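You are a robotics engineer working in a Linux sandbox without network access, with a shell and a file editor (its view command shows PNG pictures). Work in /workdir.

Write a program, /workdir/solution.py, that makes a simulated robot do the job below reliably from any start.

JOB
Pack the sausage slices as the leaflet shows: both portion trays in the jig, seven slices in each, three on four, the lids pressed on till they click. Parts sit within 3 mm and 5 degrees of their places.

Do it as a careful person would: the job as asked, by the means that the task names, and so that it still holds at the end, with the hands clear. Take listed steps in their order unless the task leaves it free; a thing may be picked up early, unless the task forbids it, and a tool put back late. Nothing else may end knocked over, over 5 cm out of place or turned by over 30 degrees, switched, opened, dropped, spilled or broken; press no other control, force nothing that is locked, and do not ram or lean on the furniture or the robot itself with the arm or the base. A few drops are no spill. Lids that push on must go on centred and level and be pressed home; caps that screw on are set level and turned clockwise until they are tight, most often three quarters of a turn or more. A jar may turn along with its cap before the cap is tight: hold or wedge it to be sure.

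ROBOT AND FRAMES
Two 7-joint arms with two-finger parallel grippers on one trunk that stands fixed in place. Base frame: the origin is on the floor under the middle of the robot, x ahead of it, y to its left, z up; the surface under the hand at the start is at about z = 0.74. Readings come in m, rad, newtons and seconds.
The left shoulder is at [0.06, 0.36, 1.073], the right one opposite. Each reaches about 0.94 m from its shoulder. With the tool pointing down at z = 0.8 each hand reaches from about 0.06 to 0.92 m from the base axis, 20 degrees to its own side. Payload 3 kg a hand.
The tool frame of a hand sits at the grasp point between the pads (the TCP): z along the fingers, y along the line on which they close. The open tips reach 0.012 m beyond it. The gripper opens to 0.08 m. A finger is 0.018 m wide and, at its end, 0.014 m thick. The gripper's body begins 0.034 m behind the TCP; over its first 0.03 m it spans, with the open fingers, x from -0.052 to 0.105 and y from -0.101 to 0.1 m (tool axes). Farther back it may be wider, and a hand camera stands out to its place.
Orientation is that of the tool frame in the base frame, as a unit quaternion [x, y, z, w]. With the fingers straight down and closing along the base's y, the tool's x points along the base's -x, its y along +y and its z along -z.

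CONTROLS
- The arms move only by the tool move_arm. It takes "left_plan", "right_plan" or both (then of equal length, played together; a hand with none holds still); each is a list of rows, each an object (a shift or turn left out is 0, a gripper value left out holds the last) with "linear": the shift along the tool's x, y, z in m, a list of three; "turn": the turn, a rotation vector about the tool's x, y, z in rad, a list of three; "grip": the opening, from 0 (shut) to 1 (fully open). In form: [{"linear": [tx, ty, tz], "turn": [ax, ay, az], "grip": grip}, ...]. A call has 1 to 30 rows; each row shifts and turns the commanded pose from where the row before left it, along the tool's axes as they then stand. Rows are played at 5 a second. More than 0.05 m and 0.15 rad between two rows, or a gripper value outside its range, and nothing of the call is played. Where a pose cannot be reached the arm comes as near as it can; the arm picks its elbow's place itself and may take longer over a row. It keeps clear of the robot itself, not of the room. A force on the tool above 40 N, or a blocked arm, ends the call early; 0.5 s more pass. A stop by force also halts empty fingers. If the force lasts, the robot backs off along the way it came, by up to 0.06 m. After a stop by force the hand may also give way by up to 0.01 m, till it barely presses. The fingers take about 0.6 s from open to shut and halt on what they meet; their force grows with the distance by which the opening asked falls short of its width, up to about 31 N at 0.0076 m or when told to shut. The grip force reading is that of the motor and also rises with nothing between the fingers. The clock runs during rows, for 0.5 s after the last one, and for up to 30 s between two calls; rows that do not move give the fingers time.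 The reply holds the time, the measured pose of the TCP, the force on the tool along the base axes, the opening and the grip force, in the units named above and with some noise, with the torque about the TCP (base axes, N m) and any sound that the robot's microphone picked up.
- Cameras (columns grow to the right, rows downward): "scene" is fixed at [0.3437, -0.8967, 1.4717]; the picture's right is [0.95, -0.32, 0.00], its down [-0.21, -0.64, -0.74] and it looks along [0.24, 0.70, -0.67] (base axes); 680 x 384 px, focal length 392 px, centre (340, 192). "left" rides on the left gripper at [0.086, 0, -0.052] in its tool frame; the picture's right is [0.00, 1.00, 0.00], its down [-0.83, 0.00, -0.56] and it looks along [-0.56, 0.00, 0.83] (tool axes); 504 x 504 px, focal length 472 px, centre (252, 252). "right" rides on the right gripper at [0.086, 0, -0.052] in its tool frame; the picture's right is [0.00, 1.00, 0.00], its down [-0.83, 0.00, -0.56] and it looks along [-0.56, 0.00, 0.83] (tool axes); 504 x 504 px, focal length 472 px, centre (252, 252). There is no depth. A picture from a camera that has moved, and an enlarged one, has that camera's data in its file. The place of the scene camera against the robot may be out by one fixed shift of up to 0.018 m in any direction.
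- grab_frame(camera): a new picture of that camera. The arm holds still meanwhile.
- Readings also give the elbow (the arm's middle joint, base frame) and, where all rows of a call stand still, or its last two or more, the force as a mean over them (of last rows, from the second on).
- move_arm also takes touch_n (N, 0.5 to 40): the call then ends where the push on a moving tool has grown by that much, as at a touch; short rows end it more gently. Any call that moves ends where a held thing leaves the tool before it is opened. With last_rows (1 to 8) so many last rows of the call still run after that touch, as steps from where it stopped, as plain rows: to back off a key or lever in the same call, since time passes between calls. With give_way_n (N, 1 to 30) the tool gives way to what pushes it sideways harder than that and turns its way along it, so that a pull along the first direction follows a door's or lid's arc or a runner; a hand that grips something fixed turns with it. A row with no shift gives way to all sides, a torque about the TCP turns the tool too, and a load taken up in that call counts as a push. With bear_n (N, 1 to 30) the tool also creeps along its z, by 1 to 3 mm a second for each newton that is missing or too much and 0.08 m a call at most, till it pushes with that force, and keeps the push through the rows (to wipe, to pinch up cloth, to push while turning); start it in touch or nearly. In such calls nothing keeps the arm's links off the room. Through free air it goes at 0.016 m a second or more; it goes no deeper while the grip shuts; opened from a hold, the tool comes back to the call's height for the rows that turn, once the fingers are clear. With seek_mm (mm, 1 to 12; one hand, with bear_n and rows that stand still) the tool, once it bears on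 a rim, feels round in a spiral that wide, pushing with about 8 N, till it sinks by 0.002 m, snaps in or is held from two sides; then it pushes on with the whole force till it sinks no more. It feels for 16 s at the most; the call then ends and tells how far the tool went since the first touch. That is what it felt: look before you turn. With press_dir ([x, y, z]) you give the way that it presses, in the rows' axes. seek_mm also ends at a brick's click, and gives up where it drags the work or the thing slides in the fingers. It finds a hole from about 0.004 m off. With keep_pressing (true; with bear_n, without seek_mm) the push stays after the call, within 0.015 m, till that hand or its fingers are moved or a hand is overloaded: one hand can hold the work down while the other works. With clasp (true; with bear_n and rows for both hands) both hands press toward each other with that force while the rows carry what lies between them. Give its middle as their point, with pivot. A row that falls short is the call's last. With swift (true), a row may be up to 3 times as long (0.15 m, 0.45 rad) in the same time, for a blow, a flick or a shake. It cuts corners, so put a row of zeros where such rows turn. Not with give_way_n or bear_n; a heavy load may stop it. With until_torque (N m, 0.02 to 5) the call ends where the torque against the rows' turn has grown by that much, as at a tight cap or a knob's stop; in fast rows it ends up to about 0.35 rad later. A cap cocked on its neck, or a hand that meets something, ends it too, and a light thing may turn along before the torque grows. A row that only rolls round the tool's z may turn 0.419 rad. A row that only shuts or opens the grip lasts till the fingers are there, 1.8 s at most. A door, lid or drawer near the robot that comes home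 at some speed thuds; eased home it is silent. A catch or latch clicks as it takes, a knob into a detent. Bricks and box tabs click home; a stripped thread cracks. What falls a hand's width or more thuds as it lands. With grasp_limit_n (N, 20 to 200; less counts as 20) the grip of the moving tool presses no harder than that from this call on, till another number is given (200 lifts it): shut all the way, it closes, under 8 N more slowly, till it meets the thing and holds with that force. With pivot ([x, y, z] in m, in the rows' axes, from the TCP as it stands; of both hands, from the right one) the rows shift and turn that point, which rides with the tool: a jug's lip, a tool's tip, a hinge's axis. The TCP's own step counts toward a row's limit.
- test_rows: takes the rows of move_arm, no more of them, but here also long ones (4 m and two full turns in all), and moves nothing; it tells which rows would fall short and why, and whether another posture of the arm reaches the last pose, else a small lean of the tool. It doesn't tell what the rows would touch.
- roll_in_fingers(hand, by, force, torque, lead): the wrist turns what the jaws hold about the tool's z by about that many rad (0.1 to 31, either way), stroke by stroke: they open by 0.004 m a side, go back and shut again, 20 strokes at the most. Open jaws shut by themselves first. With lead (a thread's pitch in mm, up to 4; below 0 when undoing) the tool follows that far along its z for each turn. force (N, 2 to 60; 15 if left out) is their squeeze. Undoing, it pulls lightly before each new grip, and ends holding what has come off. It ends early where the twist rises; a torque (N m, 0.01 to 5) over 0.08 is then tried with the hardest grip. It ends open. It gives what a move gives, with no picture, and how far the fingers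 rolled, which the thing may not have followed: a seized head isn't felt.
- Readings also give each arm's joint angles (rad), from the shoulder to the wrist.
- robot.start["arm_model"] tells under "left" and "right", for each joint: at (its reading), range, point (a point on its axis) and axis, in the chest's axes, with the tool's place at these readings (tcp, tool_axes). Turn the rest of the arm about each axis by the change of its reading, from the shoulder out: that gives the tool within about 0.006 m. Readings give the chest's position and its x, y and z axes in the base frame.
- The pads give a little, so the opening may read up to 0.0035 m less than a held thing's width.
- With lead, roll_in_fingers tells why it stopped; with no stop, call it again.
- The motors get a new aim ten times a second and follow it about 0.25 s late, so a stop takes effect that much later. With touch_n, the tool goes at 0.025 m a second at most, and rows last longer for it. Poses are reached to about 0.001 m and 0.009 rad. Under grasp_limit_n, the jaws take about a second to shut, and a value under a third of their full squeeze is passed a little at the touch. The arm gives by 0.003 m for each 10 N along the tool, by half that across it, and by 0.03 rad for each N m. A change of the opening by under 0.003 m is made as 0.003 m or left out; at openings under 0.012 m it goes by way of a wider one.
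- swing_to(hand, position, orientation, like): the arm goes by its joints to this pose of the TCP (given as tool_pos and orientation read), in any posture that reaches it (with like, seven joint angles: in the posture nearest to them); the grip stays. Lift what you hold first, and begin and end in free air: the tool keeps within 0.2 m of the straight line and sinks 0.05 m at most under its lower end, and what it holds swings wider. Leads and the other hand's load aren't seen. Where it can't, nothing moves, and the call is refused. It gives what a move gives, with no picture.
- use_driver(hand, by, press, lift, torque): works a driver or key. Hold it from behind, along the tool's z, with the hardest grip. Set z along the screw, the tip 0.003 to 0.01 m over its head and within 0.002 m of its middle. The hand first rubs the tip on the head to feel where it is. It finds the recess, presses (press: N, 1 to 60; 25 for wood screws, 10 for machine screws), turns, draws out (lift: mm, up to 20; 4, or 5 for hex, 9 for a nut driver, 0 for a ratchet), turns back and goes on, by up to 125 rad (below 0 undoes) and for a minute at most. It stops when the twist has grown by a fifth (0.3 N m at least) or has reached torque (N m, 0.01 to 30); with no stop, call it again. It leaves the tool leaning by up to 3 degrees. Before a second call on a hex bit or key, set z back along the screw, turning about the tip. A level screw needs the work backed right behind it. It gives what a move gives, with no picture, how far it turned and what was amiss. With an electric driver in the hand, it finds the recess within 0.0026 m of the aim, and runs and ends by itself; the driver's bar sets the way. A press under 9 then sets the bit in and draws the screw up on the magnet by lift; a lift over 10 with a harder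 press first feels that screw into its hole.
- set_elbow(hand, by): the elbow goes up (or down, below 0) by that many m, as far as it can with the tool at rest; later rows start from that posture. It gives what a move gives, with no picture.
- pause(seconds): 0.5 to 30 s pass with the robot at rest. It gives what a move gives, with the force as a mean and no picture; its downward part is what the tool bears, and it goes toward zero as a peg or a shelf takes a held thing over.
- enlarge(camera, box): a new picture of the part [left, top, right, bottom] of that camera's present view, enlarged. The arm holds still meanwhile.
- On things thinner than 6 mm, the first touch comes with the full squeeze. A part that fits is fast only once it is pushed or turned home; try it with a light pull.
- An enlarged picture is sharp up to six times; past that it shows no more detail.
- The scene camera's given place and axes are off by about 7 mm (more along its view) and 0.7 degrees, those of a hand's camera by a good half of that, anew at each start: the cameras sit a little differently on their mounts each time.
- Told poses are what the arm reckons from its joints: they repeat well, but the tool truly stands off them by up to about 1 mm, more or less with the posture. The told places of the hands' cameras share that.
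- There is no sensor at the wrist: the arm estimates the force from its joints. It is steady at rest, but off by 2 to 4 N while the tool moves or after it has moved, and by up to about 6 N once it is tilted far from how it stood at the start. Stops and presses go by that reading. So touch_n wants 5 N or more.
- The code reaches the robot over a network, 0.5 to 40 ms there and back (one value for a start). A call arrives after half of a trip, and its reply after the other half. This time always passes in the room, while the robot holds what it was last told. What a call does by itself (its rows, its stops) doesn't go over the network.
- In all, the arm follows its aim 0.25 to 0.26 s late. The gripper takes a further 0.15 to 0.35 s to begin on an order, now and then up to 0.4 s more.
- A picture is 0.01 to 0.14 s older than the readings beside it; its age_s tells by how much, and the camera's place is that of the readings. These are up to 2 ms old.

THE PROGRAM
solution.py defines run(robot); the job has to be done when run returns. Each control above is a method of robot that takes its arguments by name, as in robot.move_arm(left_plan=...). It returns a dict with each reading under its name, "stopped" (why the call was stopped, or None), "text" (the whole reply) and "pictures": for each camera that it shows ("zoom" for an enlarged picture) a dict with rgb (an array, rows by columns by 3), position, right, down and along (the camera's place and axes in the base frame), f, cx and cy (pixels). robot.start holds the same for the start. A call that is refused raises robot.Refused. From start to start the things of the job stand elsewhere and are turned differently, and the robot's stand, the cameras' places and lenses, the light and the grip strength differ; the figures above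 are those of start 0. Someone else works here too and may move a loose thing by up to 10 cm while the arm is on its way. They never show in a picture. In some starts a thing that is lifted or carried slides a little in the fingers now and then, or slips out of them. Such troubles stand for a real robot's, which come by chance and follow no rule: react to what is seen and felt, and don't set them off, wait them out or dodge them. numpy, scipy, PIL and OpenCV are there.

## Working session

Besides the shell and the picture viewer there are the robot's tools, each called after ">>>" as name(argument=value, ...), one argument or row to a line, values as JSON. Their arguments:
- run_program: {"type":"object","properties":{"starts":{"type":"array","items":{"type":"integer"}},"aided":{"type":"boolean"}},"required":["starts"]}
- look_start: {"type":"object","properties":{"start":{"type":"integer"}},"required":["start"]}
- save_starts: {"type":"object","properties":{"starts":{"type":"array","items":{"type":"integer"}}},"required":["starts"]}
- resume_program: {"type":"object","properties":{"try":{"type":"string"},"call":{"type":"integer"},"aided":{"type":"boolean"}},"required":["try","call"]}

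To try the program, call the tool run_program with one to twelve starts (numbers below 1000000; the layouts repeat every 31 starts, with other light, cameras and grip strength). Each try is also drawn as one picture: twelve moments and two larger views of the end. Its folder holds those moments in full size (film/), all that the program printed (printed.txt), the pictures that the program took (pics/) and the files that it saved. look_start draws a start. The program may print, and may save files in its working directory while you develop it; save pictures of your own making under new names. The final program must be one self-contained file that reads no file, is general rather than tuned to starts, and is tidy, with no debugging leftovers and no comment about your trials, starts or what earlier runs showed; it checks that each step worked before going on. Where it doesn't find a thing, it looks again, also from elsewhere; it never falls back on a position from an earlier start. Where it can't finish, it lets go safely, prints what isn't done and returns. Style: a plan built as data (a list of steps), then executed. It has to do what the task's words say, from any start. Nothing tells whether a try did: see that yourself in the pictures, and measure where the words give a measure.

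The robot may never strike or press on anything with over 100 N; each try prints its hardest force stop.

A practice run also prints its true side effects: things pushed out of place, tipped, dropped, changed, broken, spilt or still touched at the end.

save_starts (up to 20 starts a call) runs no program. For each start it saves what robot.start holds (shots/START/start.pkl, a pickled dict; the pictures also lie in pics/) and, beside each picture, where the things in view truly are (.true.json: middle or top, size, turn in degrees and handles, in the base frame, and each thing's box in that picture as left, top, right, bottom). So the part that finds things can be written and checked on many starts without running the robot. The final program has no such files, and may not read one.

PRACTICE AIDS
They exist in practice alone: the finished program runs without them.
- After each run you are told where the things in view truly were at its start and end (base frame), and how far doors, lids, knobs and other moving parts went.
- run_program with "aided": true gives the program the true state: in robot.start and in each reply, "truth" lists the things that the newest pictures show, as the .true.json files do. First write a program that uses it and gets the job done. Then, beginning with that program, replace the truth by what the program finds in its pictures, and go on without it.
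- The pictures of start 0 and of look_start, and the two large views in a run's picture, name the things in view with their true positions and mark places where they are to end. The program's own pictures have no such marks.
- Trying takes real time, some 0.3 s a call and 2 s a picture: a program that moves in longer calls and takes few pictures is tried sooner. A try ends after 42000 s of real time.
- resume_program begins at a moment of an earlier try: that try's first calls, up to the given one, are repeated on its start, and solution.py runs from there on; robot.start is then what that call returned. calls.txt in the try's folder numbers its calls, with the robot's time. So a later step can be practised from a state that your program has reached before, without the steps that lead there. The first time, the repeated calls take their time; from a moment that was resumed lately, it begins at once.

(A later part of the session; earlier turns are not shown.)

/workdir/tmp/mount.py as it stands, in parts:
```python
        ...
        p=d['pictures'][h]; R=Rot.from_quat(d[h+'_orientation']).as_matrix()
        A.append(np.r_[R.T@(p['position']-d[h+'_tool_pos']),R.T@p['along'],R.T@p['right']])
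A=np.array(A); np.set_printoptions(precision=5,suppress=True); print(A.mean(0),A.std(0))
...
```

View /workdir/tmp/a.png

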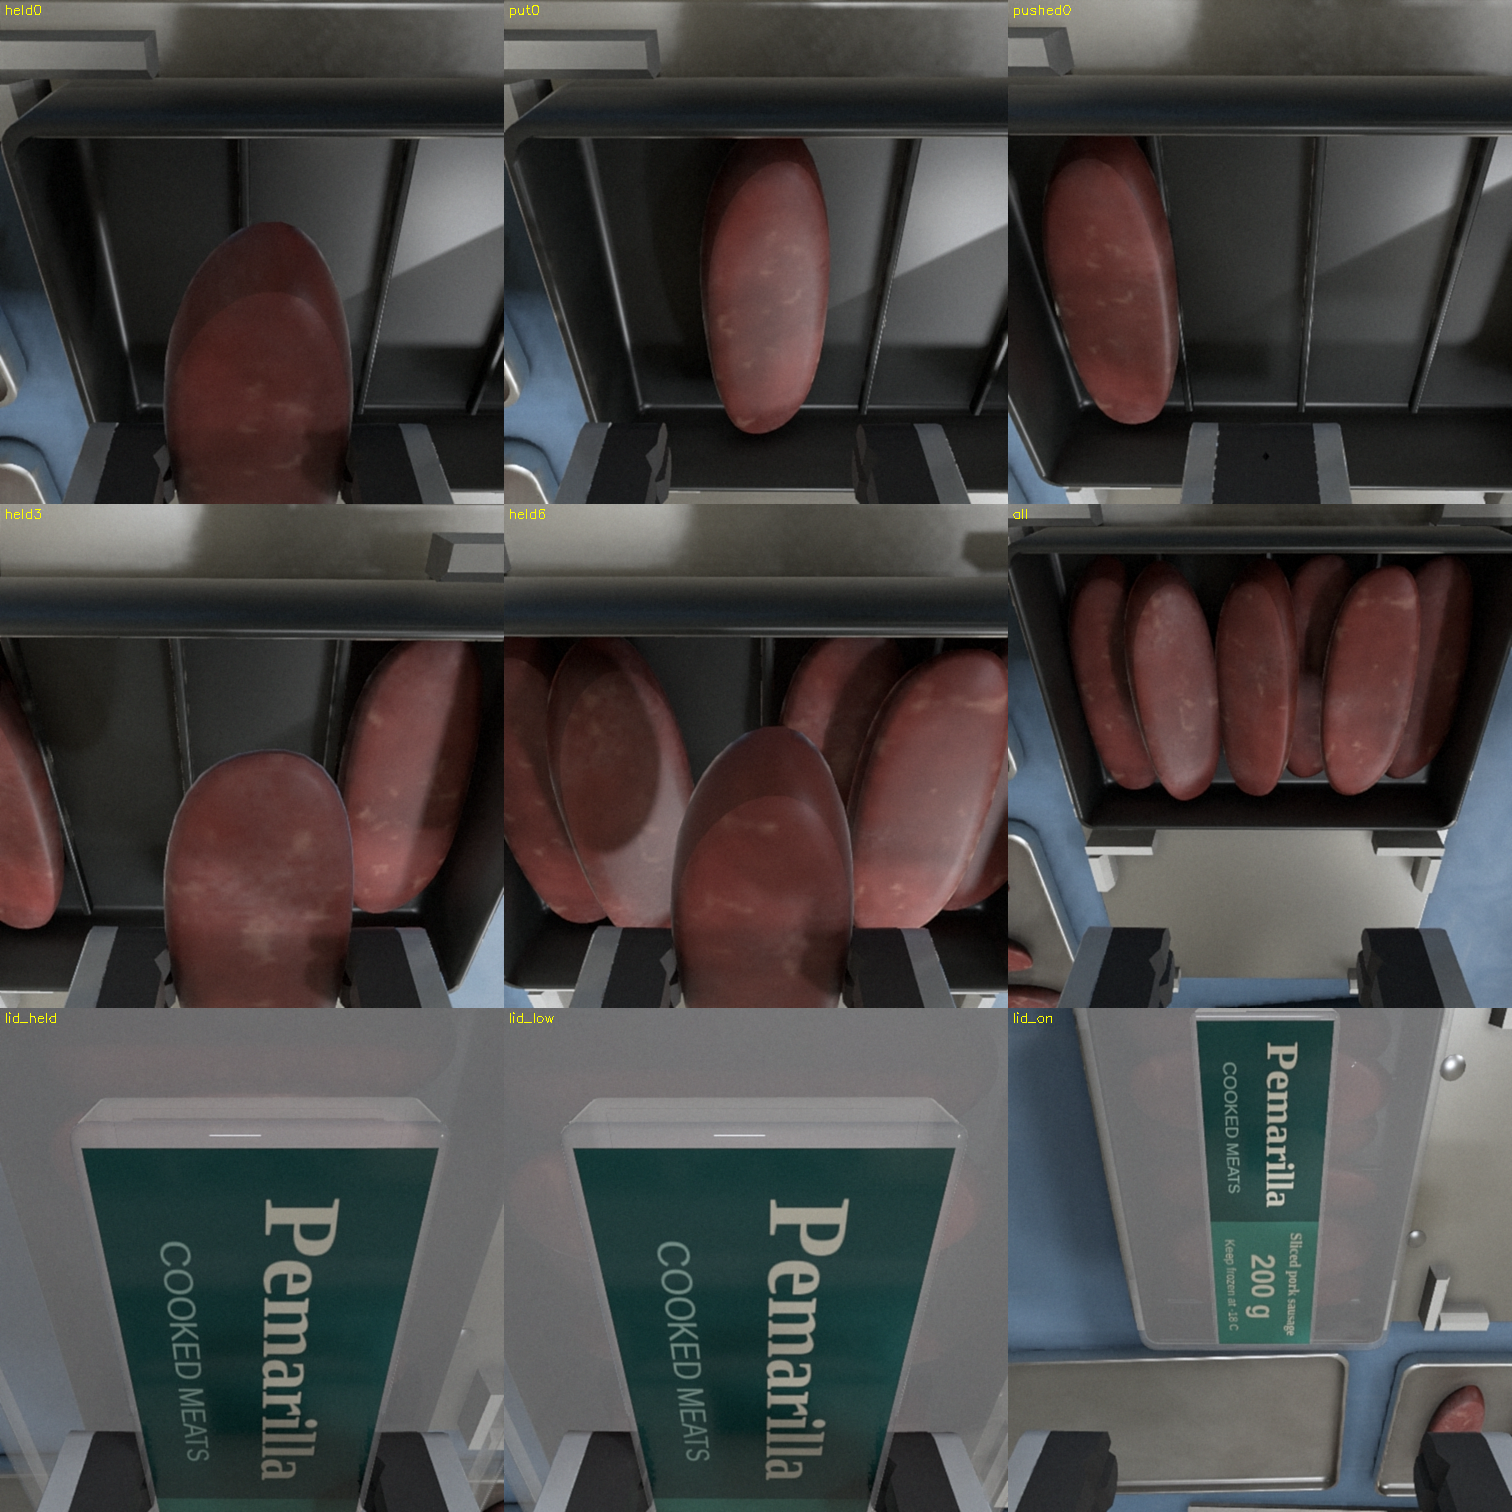

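View /workdir/tmp/b.png

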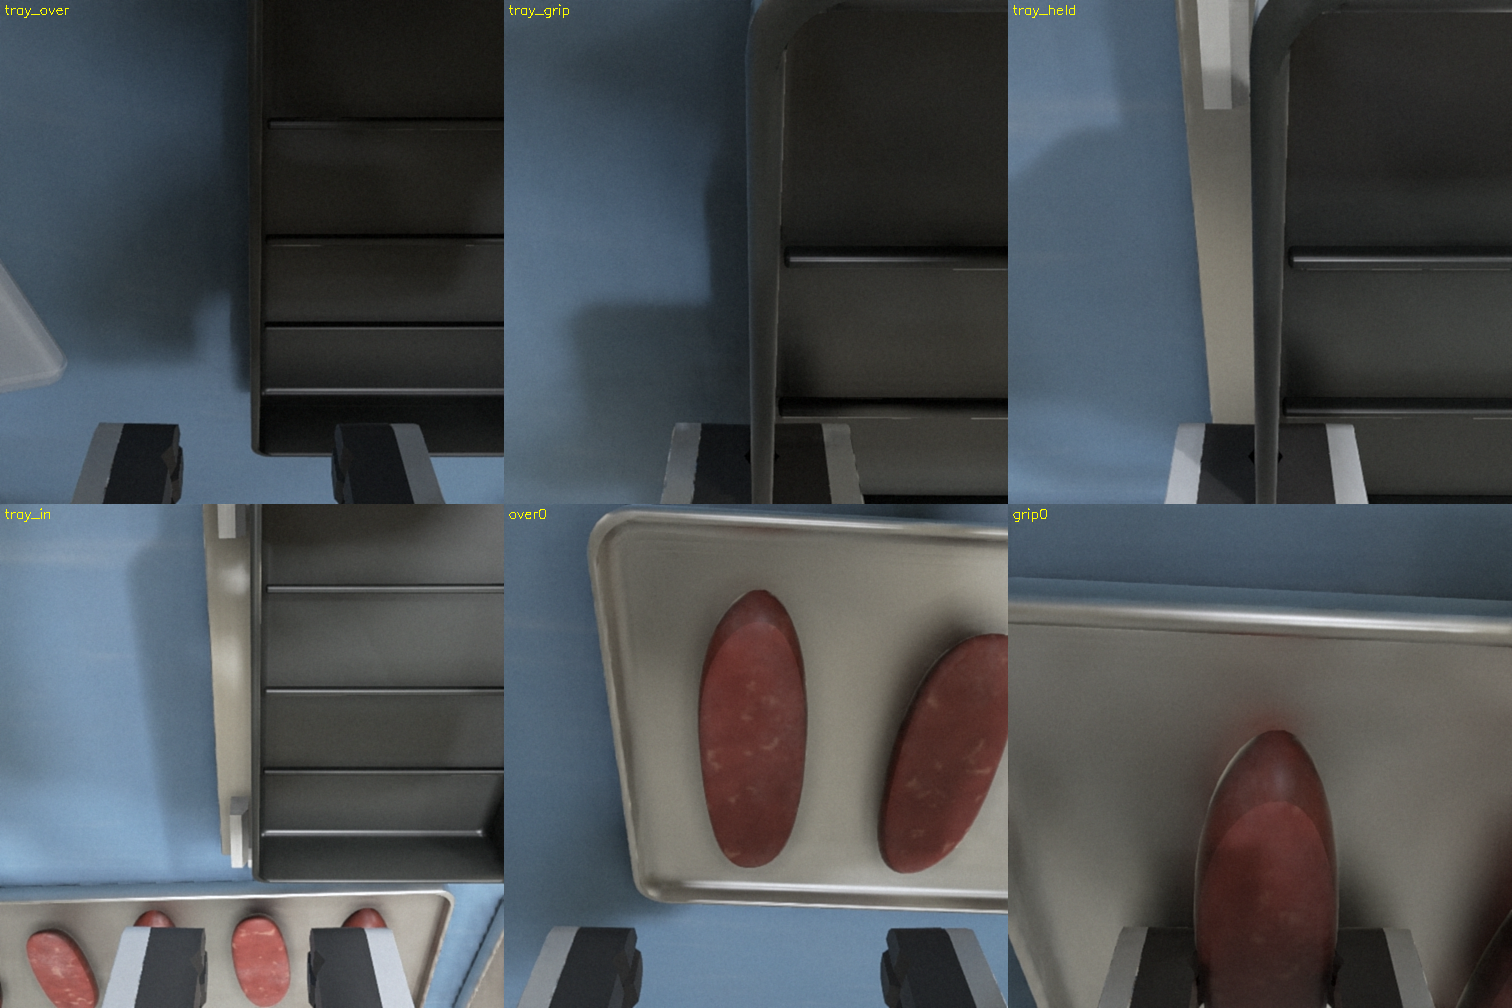

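```bash
cd /workdir; df -h . | tail -1; du -sh runs/*; ls runs/007_start0 runs/007_start0/pics | head -40; head -12 runs/007_start0/calls.txt | cut -c1-220; python3 - <<'E'
import json,glob,numpy as np
for s in range(20):
    T={}
    for f in glob.glob(f'/workdir/shots/{s}/pics/*.true.json'):
        j=json.load(open(f))
        j=j if isinstance(j,list) else j.get('things',j)
        for t in j:
            if 'slice' in t['name']: T[tuple(np.round(t.get('centre',t.get('middle'))[:2],3))]=t['yaw']
    P=np.array(sorted(T,key=lambda p:p[1]))
    d=np.minimum(np.hypot(P[:,0]-.06,P[:,1]-.36),np.hypot(P[:,0]-.06,P[:,1]+.36))
    print(s,len(P),'left',(P[:,1]>0).sum(),'far',(d>0.785).sum(),np.round(d*1000).astype(int))
E
```

```text
/dev/vda        252G  1.6G   80G   2% /
1.1M	runs/002_start1
9.7M	runs/003_start0
40M	runs/004_start0
46M	runs/005_start0
30M	runs/006_start0
13M	runs/007_start0
runs/007_start0:
calls.txt
film
film.png
log.pkl
pics
printed.txt
solution.py

runs/007_start0/pics:
000_left.json
000_left.png
000_right.json
000_right.png
000_scene.json
000_scene.png
004_left.json
004_left.png
006_scene.json
006_scene.png
007_zoom.json
007_zoom.png
064_right.json
064_right.png
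068_right.json
068_right.png
090_right.json
090_right.png
093_right.json
093_right.png
1 3.0 s move_arm
2 5.7 s move_arm
3 5.7 s grab_frame
4 7.9 s move_arm
5 7.9 s grab_frame
6 8.0 s enlarge
7 9.3 s move_arm
8 11.2 s move_arm
9 12.7 s move_arm
10 15.2 s move_arm
11 16.1 s move_arm
12 17.9 s move_arm
0 14 left 6 far 2 [733 726 716 718 713 720 736 787 787 760 742 729 711 712]
1 14 left 6 far 6 [780 777 768 772 769 777 794 825 842 816 799 786 768 769]
2 13 left 5 far 5 [771 761 765 762 769 786 814 838 818 798 781 760 757]
3 14 left 5 far 1 [743 732 717 714 706 709 720 772 799 771 752 737 717 717]
4 14 left 5 far 2 [732 726 714 716 711 717 734 784 807 790 769 751 728 724]
5 14 left 7 far 5 [764 765 762 772 775 789 812 837 814 792 779 770 757 762]
6 14 left 5 far 1 [732 724 711 711 704 709 724 774 802 776 758 744 726 726]
7 14 left 5 far 5 [792 783 771 771 764 768 782 825 843 815 790 768 741 732]
8 14 left 5 far 1 [697 694 688 694 694 707 727 775 802 779 760 747 728 728]
9 14 left 5 far 4 [762 758 750 755 754 764 782 813 838 818 799 784 764 763]
10 14 left 5 far 1 [734 725 713 712 706 712 726 770 793 772 750 732 709 704]
11 14 left 6 far 5 [779 776 770 775 774 783 802 847 832 806 791 779 763 765]
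12 14 left 6 far 2 [689 690 687 697 701 716 739 787 787 760 742 729 711 712]
13 14 left 5 far 7 [797 787 774 772 764 768 780 822 845 824 803 788 766 764]
14 13 left 6 far 4 [770 771 766 774 776 788 809 810 791 771 762 757 757]
15 14 left 6 far 2 [721 719 711 717 716 727 748 787 787 760 742 729 711 712]
16 14 left 6 far 7 [803 793 778 776 766 768 779 828 847 821 804 792 774 774]
17 14 left 6 far 2 [722 719 711 718 716 727 748 787 787 760 742 729 711 712]
18 14 left 5 far 5 [782 774 761 761 754 758 771 826 850 835 817 802 781 780]
19 14 left 6 far 2 [745 735 722 720 712 716 730 795 793 764 746 732 714 714]
```

```bash
cd /workdir; python3 - <<'E'
import numpy as np,cv2
from PIL import Image
ims=[cv2.resize(np.array(Image.open(f'shots/{s}/pics/000_right.png').convert('RGB')),(252,252),interpolation=cv2.INTER_AREA) for s in range(20)]
Image.fromarray(np.vstack([np.hstack(ims[r*5:r*5+5]) for r in range(4)])).save('tmp/a.png')
E
```

```text
(no output)
```

View /workdir/tmp/a.png

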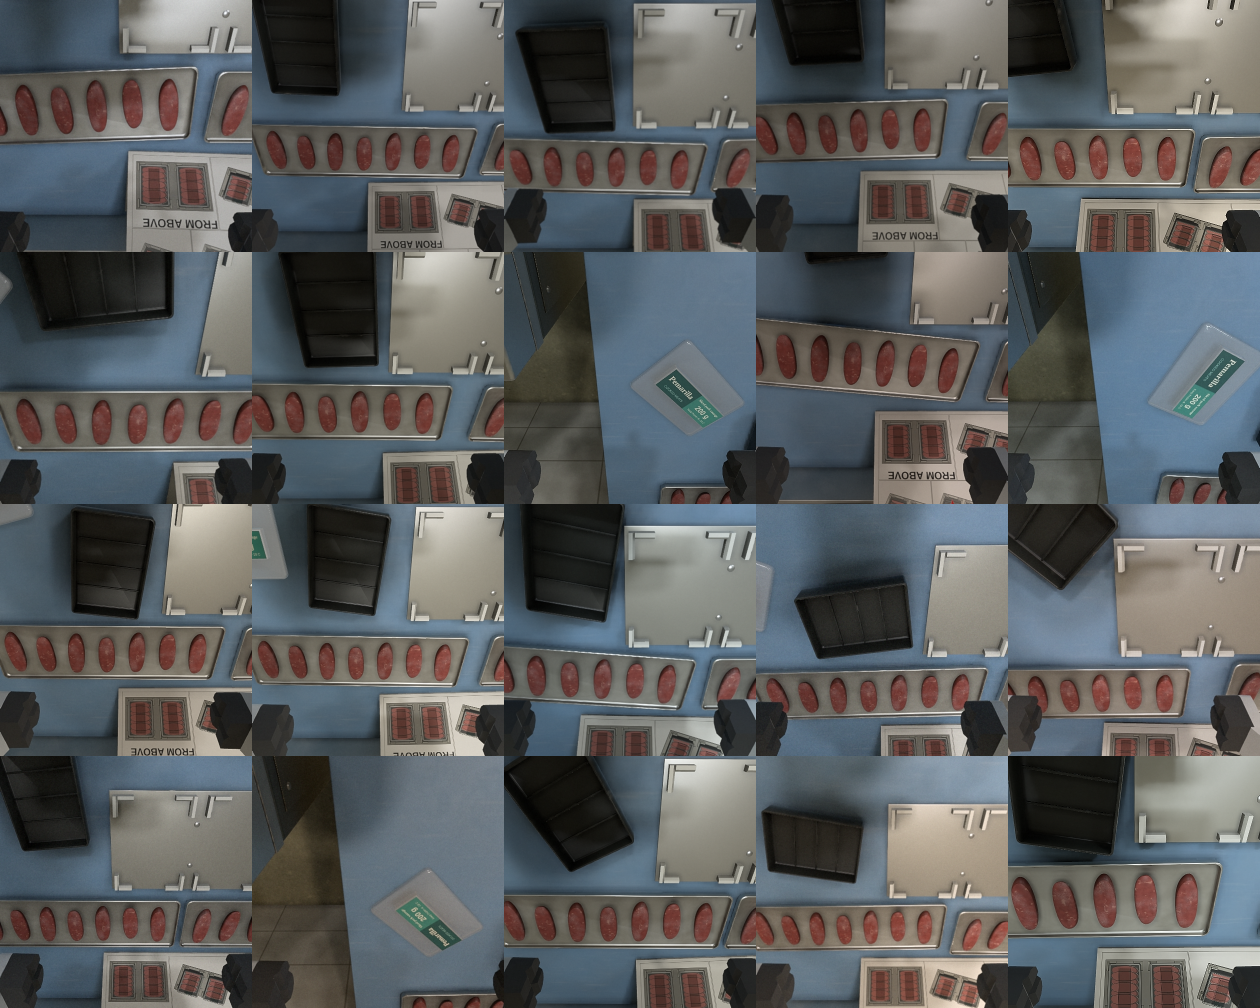

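```bash
mkdir -p /workdir/src; cd /workdir/src; cat > a_head.py <<'E'
"""Pack fourteen sausage slices into two lidded portion trays, as the leaflet shows.

Everything is found with the two hand cameras, by fitting the outlines of known shapes.
Lengths are in m and angles in rad; poses are in the base frame unless said otherwise.
"""
import cv2
import numpy as np
from scipy.spatial.transform import Rotation

# The robot.
SHOULDER = {"left": np.array([0.06, 0.36, 1.073]), "right": np.array([0.06, -0.36, 1.073])}
SIGN = {"left": 1, "right": -1}
DOWN = np.diag([-1.0, 1.0, -1.0])
FULL_OPENING = 0.08
TIP = 0.012                 # how far the finger tips reach beyond the TCP
FINGER = 0.0144             # thickness of a finger's end

# The workplace.
NOMINAL_TABLE = 0.74
WORK_AREA = np.array([[0.25, -0.80], [0.95, 0.70]])
PLATE = 0.004               # thickness of the jig's plate, of a tray's floor and of a steel sheet
POCKET_Y = 0.076            # from the jig's middle to a pocket's middle
TRAY_SIZE = (0.160, 0.114, 0.032)
TRAY_WALL = 0.003
SLICE_WIDTH, SLICE_THICKNESS = 0.034, 0.010
LID_HEIGHT = 0.022          # from the skirt's foot to the label
LID_HOME = 0.048            # from the tray's foot to the label of a lid that is pressed home
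PITCH = 0.0385              # from slice to slice along a tray


class Trouble(Exception):
    """An action went wrong in a way that another attempt may mend."""


def rot(vector):
    return Rotation.from_rotvec(vector).as_matrix()


def rotvec(matrix):
    return Rotation.from_matrix(matrix).as_rotvec()


def wrap(angle, period=2 * np.pi):
    return (angle + period / 2) % period - period / 2


class Pose:
    """A rigid frame: its origin p and its axes, the columns of R."""

    def __init__(self, p, R=np.eye(3)):
        self.p, self.R = np.array(p, float), R

    @staticmethod
    def level(x, y, z, yaw=0.0):
        return Pose([x, y, z], rot([0, 0, yaw]))

    def __matmul__(self, other):
        return Pose(self.apply(other.p), self.R @ other.R)

    def apply(self, points):
        return np.asarray(points) @ self.R.T + self.p

    def inverse(self):
        return Pose(-self.p @ self.R, self.R.T)

    def nudged(self, change):
        """The pose after a shift and a turn (six numbers) in its own axes."""
        return self @ Pose(change[:3], rot(change[3:]))

    def distance(self, other):
        return np.linalg.norm(self.p[:2] - other.p[:2])

    @property
    def yaw(self):
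        return np.arctan2(self.R[1, 0], self.R[0, 0])

    @property
    def lean(self):
        return np.arccos(min(1.0, abs(self.R[2, 2])))


E
cat > b_vision.py <<'E'
# ---------------------------------------------------------------- vision

def paleness(r, g, b):
    return (r - b) / (r + b + 60)


def darkness(r, g, b):
    return -0.35 * np.log(b + 15)


def redness(r, g, b):
    return (r - g) / (r + g + 30)


def greenness(r, g, b):
    return (g - r) / (g + r + 20)


def rectangle(length, width, z, radius=0.0):
    """Points round a level rectangle with rounded corners."""
    points = []
    for quarter, (sx, sy) in enumerate([(1, 1), (-1, 1), (-1, -1), (1, -1)]):
        for angle in np.linspace(quarter, quarter + 1, 5 if radius else 1) * np.pi / 2:
            points.append([sx * (length / 2 - radius) + radius * np.cos(angle),
                           sy * (width / 2 - radius) + radius * np.sin(angle), z])
    return np.array(points)


def box(low, high):
    return np.array([[x, y, z] for x in (low[0], high[0]) for y in (low[1], high[1])
                     for z in (low[2], high[2])])


def oval(half_length, half_width, x, z):
    """Points round one face of a slice, which is a little blunter than an ellipse."""
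    angle = np.linspace(0, 2 * np.pi, 64, endpoint=False)
    c, s = np.cos(angle), np.sin(angle)
    return np.c_[x + half_length * np.sign(c) * abs(c) ** 0.85,
                 half_width * np.sign(s) * abs(s) ** 0.85, z + 0 * c]


class Shape:
    """A convex body, and the colour feature that is higher on it than round it."""

    def __init__(self, name, points, feature, contrast, cell, top, polar=False):
        self.name, self.points, self.feature, self.contrast = name, points, feature, contrast
        self.cell = cell        # grid size of the coarse search
        self.top = top          # height of the upper face over the shape's origin
        self.polar = polar      # whether a half turn changes its look


JIG = Shape("jig", rectangle(0.192, 0.298, 0), paleness, 0.04, 0.004, 0)
TRAY = Shape("tray", np.r_[rectangle(*TRAY_SIZE, radius=0.006), rectangle(0.158, 0.112, 0.002, 0.006)],
             darkness, 0.04, 0.003, 0.024)
SLICE = Shape("slice", np.r_[oval(0.046, 0.0162, 0.0027, 0.0028), oval(0.046, 0.0162, -0.0027, -0.0028)],
              redness, 0.03, 0.002, 0.002, polar=True)
LID = Shape("lid", rectangle(0.128, 0.040, 0), greenness, 0.07, 0.0025, 0)
JIG_POSTS = [box([sx * 0.053, pocket + sy * 0.028, 0], [sx * 0.092, pocket + sy * 0.069, 0.014])
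             for pocket in (-POCKET_Y, POCKET_Y) for sx in (-1, 1) for sy in (-1, 1)]


class View:
    """A picture with its camera's pose and a mask of the pixels that may be used."""

    def __init__(self, picture, mount):
        axes = np.c_[picture["right"], picture["down"], picture["along"]]
        self.told = Pose(picture["position"], rot(rotvec(axes)))
        self.camera = self.told.nudged(mount)
        self.f = picture["f"]
        self.centre = np.array([picture["cx"], picture["cy"]]) - 0.5
        self.rgb = cv2.GaussianBlur(np.asarray(picture["rgb"], np.float32), (0, 0), 0.8)
        self.clear = np.ones(self.rgb.shape[:2], np.float32)
        self.features = {}

    def local(self, points):
        return (points - self.camera.p) @ self.camera.R

    def project(self, points):
        local = self.local(points)
        return self.f * local[..., :2] / np.maximum(local[..., 2:], 0.005) + self.centre

    def region(self, points):
        """The mask of the pixels that a convex body covers."""
        mask = np.zeros_like(self.clear)
        cv2.fillConvexPoly(mask, cv2.convexHull(np.rint(self.project(points)).astype(np.int32)), 1.0)
        return mask

    def hide(self, points):
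        self.clear = self.clear * (1 - self.region(points))

    def sample(self, feature, pixels):
        """The feature at these pixels, and which of them may be used."""
        if feature not in self.features:
            self.features[feature] = feature(*np.moveaxis(self.rgb, 2, 0))
        pixels = np.clip(pixels, -9, 9999).astype(np.float32)
        return (cv2.remap(self.features[feature], pixels, None, cv2.INTER_LINEAR),
                cv2.remap(self.clear, pixels, None, cv2.INTER_LINEAR) > 0.999)


def outline(view, points, count=160):
    """Evenly spread points on a convex body's outline in a view, with their outward normals."""
    pixels = view.project(points)
    first = cv2.convexHull(pixels.astype(np.float32), returnPoints=False)[:, 0]
    second = np.roll(first, -1)
    lengths = np.linalg.norm(points[second] - points[first], axis=1)
    ends = np.cumsum(lengths)
    along = (np.arange(count) + 0.5) / count * ends[-1]
    k = np.searchsorted(ends, along)
    share = ((ends[k] - along) / lengths[k])[:, None]
    side = pixels[second[k]] - pixels[first[k]]
    normals = np.c_[side[:, 1], -side[:, 0]] / np.linalg.norm(side, axis=1, keepdims=True)
    return share * points[first[k]] + (1 - share) * points[second[k]], normals


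def edges(view, shape, points, normals, reach):
    """How many pixels out from each point the shape's edge lies, if there is one, and if it is in view."""
    scale = view.f / np.maximum(view.local(points)[:, 2], 0.005)
    step = np.maximum(reach * scale, 4.0) / 16
    gap = np.maximum(2 * step, 1.3)[:, None]
    offsets = np.arange(-16, 17) * step[:, None]
    pixels = view.project(points)[:, None]
    inner, inner_clear = view.sample(shape.feature, pixels + (offsets - gap)[..., None] * normals[:, None])
    outer, outer_clear = view.sample(shape.feature, pixels + (offsets + gap)[..., None] * normals[:, None])
    clear = inner_clear & outer_clear
    drop = np.where(clear, inner - outer, 0)
    rows, best = np.arange(len(points)), 1 + drop[:, 1:-1].argmax(1)
    before, peak, after = (drop[rows, best + k] for k in (-1, 0, 1))
    between = np.clip(0.5 * (before - after) / np.minimum(before - 2 * peak + after, -1e-9), -1, 1)
    seen = clear[:, 10:23].all(1)
    return (best - 16 + between) * step, seen & (peak > shape.contrast), seen, step * 16, scale


class Fit:
    """A fitted pose, the share of the outline that was in view and the share of that which lay on edges."""

    def __init__(self, pose, seen, support):
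        self.pose, self.seen, self.support = pose, seen, support

    def good(self, seen=0.55, support=0.7):
        return self.seen >= seen and self.support >= support


def fit(views, shape, guess, freedom, reach=0.008, mount=None):
    """Move a shape from a guessed pose till its outline lies on the edges in the views.

    freedom tells how far the guess may be out, for three shifts and three turns in the shape's axes.
    If a mount is given, this correction of the camera's pose is fitted too, in place.
    """
    spread = np.r_[freedom, [0.01] * 3 + [0.02] * 3 if mount is not None else [0] * 6] + 1e-7
    change = np.r_[np.zeros(6), mount if mount is not None else np.zeros(6)]
    for width in np.maximum(reach * 0.7 ** np.arange(10), 0.0015):
        pose = guess.nudged(change[:6])
        normal, target = np.diag(spread ** -2.0), -change * spread ** -2.0
        total = in_view = on_edge = 0
        for view in views:
            points, normals = outline(view, pose.apply(shape.points))
            offset, found, seen, span, scale = edges(view, shape, points, normals, width)
            local = view.local(points)
            slope = np.c_[normals, -(normals * local[:, :2]).sum(1) / np.maximum(local[:, 2], 0.005)]
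            slope *= scale[:, None]
            own = slope @ view.camera.R.T @ pose.R
            jacobian = np.c_[own, np.cross((points - pose.p) @ pose.R, own), -slope, np.cross(slope, local)]
            weight = found / (1 + (3 * offset / span) ** 2) ** 2 / (0.5 * span) ** 2
            normal += jacobian.T @ (weight[:, None] * jacobian)
            target += jacobian.T @ (weight * offset)
            total, in_view = total + len(points), in_view + seen.sum()
            on_edge += (found & (abs(offset) < np.maximum(1.8, 0.0008 * scale))).sum()
        change += np.linalg.solve(normal, target)
        if mount is not None:
            mount[:] = change[6:]
            for view in views:
                view.camera = view.told.nudged(mount)
    return Fit(guess.nudged(change[:6]), in_view / total, on_edge / max(in_view, 1))


def likely_places(view, shape, z, count):
    """Coarse poses of a level shape at height z: the best matches of its plan on the view seen from above."""
    axes = [np.arange(low, high, shape.cell) for low, high in WORK_AREA.T]
    grid = np.stack(np.meshgrid(*axes, [z + shape.top], indexing="ij"), -1)[:, :, 0]
    values, clear = view.sample(shape.feature, view.project(grid))
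    clear &= view.local(grid)[..., 2] > 0.02
    if not clear.any():
        return []
    window = tuple(slice(index.min(), index.max() + 1) for index in np.nonzero(clear))
    grid, clear = grid[window], clear[window].astype(np.float32)
    values = values[window] * clear
    radius = int(np.linalg.norm(shape.points[:, :2], axis=1).max() / shape.cell) + 5
    disc = cv2.getStructuringElement(cv2.MORPH_ELLIPSE, (7, 7))
    yaws = np.radians(np.arange(-90, 90, 6))
    scores = []
    for yaw in yaws:
        plan = np.zeros((2 * radius + 1,) * 2, np.float32)
        corners = np.rint(Pose.level(0, 0, 0, yaw).apply(shape.points)[:, 1::-1] / shape.cell) + radius
        cv2.fillConvexPoly(plan, cv2.convexHull(corners.astype(np.int32)), 1.0)
        means = []
        for band in (plan - cv2.erode(plan, disc, iterations=2), cv2.dilate(plan, disc) - plan):
            share, total = (cv2.filter2D(image, -1, band / band.sum(), borderType=cv2.BORDER_CONSTANT)
                            for image in (clear, values))
            means.append(total / np.maximum(share, 0.01))
        scores.append((means[0] - means[1]) * np.sqrt(abs(share)) * (share > 0.5))
    best, best_yaw = np.max(scores, 0), yaws[np.argmax(scores, 0)]
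    places = []
    while len(places) < count and best.max() > shape.contrast:
        peak = np.unravel_index(best.argmax(), best.shape)
        places.append(Pose.level(*grid[peak][:2], z, best_yaw[peak]))
        best[np.linalg.norm(grid - grid[peak], axis=2) < 0.028] = 0
    return places


HALF_TURN = Pose.level(0, 0, 0, np.pi)


def search(view, shape, z, rise=0.002, count=4):
    """The fits of all things of this shape that lie level at about height z in a view."""
    found = []
    for place in likely_places(view, shape, z, count):
        guesses = [place, place @ HALF_TURN] if shape.polar else [place]
        best = max((fit([view], shape, guess, [0.02, 0.02, rise, 0, 0, 0.2], 5 * shape.cell)
                    for guess in guesses), key=lambda result: result.support)
        if best.good():
            found.append(best)
    return distinct(found)


def distinct(fits):
    """The best fit of each thing."""
    kept = []
    for result in sorted(fits, key=lambda result: -result.seen * result.support):
        if all(result.pose.distance(other.pose) > 0.025 for other in kept):
            kept.append(result)
    return kept


E
cat > /workdir/tmp/t1.py <<'E'
import sys,pickle,json,time,glob
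exec(open('/workdir/src/a_head.py').read()+open('/workdir/src/b_vision.py').read())
np.set_printoptions(precision=4,suppress=True,linewidth=170)
L={l['tag']:l for l in pickle.load(open('/workdir/runs/004_start0/log.pkl','rb'))}
def V(k,m=np.zeros(6)):
    v=View(L[k]['pic'],m); v.clear[415:,:70]=0; v.clear[415:,440:]=0; return v
t=time.time()
for k in range(10):
    print(k,[(f.pose.p,round(f.pose.yaw,3),round(f.seen,2),round(f.support,2)) for f in search(V(f'jig{k}'),JIG,0.744,0.01)])
print(time.time()-t)
J=search(V('jig0'),JIG,0.744,0.01)[0].pose; J.p[2]=0.7445
vs=[V(f'jig{k}') for k in range(10)]
for v in vs:
    for P in JIG_POSTS: v.hide(J.apply(P))
for fr in (0,0.01):
  for sub in (range(10),range(5),range(5,10)):
    m=np.zeros(6)
    for v in vs: v.camera=v.told
    f=fit([vs[i] for i in sub],JIG,J,[.01,.01,fr,0,0,.05],0.012,m); print(f.pose.p,f.pose.yaw,f.seen,f.support,m*1000)
m=np.load('/workdir/tmp/cal0.npy')[6:]
for sh,z,ks in ((TRAY,0.74,['tray_a','tray_b','tray_c','tray_d','jig0','leaf']),(LID,0.762,['lid_a','lid_b','lid_c','lid_d','leaf']),(SLICE,0.749,['sl_a','sl_b','sl_c','leaf','leafb'])):
    for k in ks:
        t=time.time(); F=search(V(k,m),sh,z,count=12 if sh is SLICE else 4)
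        print(k,round(time.time()-t,2))
        for f in F: print('    ',f.pose.p,round(np.degrees(f.pose.yaw),1),round(f.seen,2),round(f.support,2))
E
cd /workdir/tmp; python3 t1.py
```

```text
0 [(array([ 0.5833, -0.0759,  0.7497]), np.float64(-0.002), np.float64(1.0), np.float64(0.95)), (array([ 0.5834, -0.036 ,  0.7494]), np.float64(-0.002), np.float64(0.75), np.float64(0.71))]
1 [(array([ 0.5807, -0.0754,  0.7493]), np.float64(-0.003), np.float64(0.94), np.float64(0.95))]
2 [(array([ 0.5849, -0.0787,  0.7493]), np.float64(-0.002), np.float64(0.94), np.float64(0.97))]
3 [(array([ 0.5782, -0.0791,  0.7493]), np.float64(0.0), np.float64(1.0), np.float64(0.92))]
4 [(array([ 0.584 , -0.0804,  0.7489]), np.float64(0.0), np.float64(0.81), np.float64(0.91)), (array([ 0.584, -0.028,  0.749]), np.float64(0.0), np.float64(0.7), np.float64(0.72))]
5 [(array([ 0.5793, -0.0757,  0.7497]), np.float64(-0.001), np.float64(0.94), np.float64(0.74))]
6 [(array([ 0.5781, -0.0783,  0.7499]), np.float64(0.001), np.float64(0.98), np.float64(0.78))]
7 [(array([ 0.582 , -0.0756,  0.749 ]), np.float64(0.001), np.float64(0.86), np.float64(0.77))]
8 [(array([ 0.5809, -0.075 ,  0.7494]), np.float64(-0.002), np.float64(1.0), np.float64(0.85))]
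9 [(array([ 0.5822, -0.0762,  0.7495]), np.float64(-0.001), np.float64(0.65), np.float64(0.82))]
1.6543617248535156
[ 0.5812 -0.0792  0.7445] 0.0012616722971496607 0.585 0.9946581196581197 [-0.1383 -1.7531  4.9715 -0.4552 -8.0097 -3.6188]
[ 0.5813 -0.0795  0.7445] -0.00434815914701332 0.55625 0.9977528089887641 [  1.3154  -1.4085   4.6472   1.7441 -12.0789   1.7671]
[ 0.5816 -0.0793  0.7445] 0.0012090263554606709 0.61375 1.0 [-0.3372 -1.2223  5.1405 -0.695  -7.8467 -3.7358]
[ 0.5812 -0.0793  0.7426] 0.0014817541482288544 0.588125 0.9989373007438895 [-0.1653 -2.1796  6.6549 -0.0618 -7.9177 -3.967 ]
[ 0.5812 -0.0793  0.742 ] -0.0021342018968351114 0.55875 0.9977628635346756 [ 0.5644 -1.0862  7.1187  3.2604 -9.7952 -0.4676]
[ 0.5815 -0.0793  0.7429] -0.00016654892989718872 0.6125 1.0 [-0.2123 -1.9618  6.4954 -0.5649 -8.1644 -2.5629]
tray_a 0.15
     [ 0.4942 -0.3423  0.7362] 12.5 1.0 0.77
tray_b 0.15
     [ 0.4583 -0.3495  0.7385] 12.2 0.68 0.8
tray_c 0.23
     [ 0.494  -0.342   0.7382] 12.2 1.0 0.97
tray_d 0.18
     [ 0.4959 -0.3416  0.7377] 12.3 1.0 0.86
jig0 0.14
leaf 0.14
lid_a 0.16
     [ 0.5396 -0.5441  0.7606] 26.0 1.0 1.0
lid_b 0.17
     [ 0.5399 -0.5439  0.7609] 26.0 1.0 1.0
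lid_c 0.26
     [ 0.5405 -0.5436  0.7604] 25.9 1.0 0.87
lid_d 0.2
     [ 0.54   -0.5445  0.7613] 26.2 1.0 1.0
leaf 0.13
sl_a 0.37
     [ 0.7855 -0.4496  0.7463] -177.0 1.0 1.0
     [ 0.78   -0.5112  0.7478] 4.0 1.0 0.94
sl_b 0.37
     [ 0.7854 -0.4498  0.7463] -177.0 0.94 1.0
     [ 0.7791 -0.511   0.7482] 3.8 1.0 0.94
sl_c 0.29
     [ 0.7792 -0.4494  0.7485] -177.5 1.0 0.98
     [ 0.7749 -0.5108  0.7491] 4.2 0.86 0.7
leaf 0.28
     [ 0.7737 -0.0304  0.7487] -4.2 0.57 1.0
leafb 0.28
     [ 0.7663 -0.2679  0.7482] 1.3 0.59 1.0
     [ 0.7628 -0.1453  0.7488] 5.5 0.57 1.0
```

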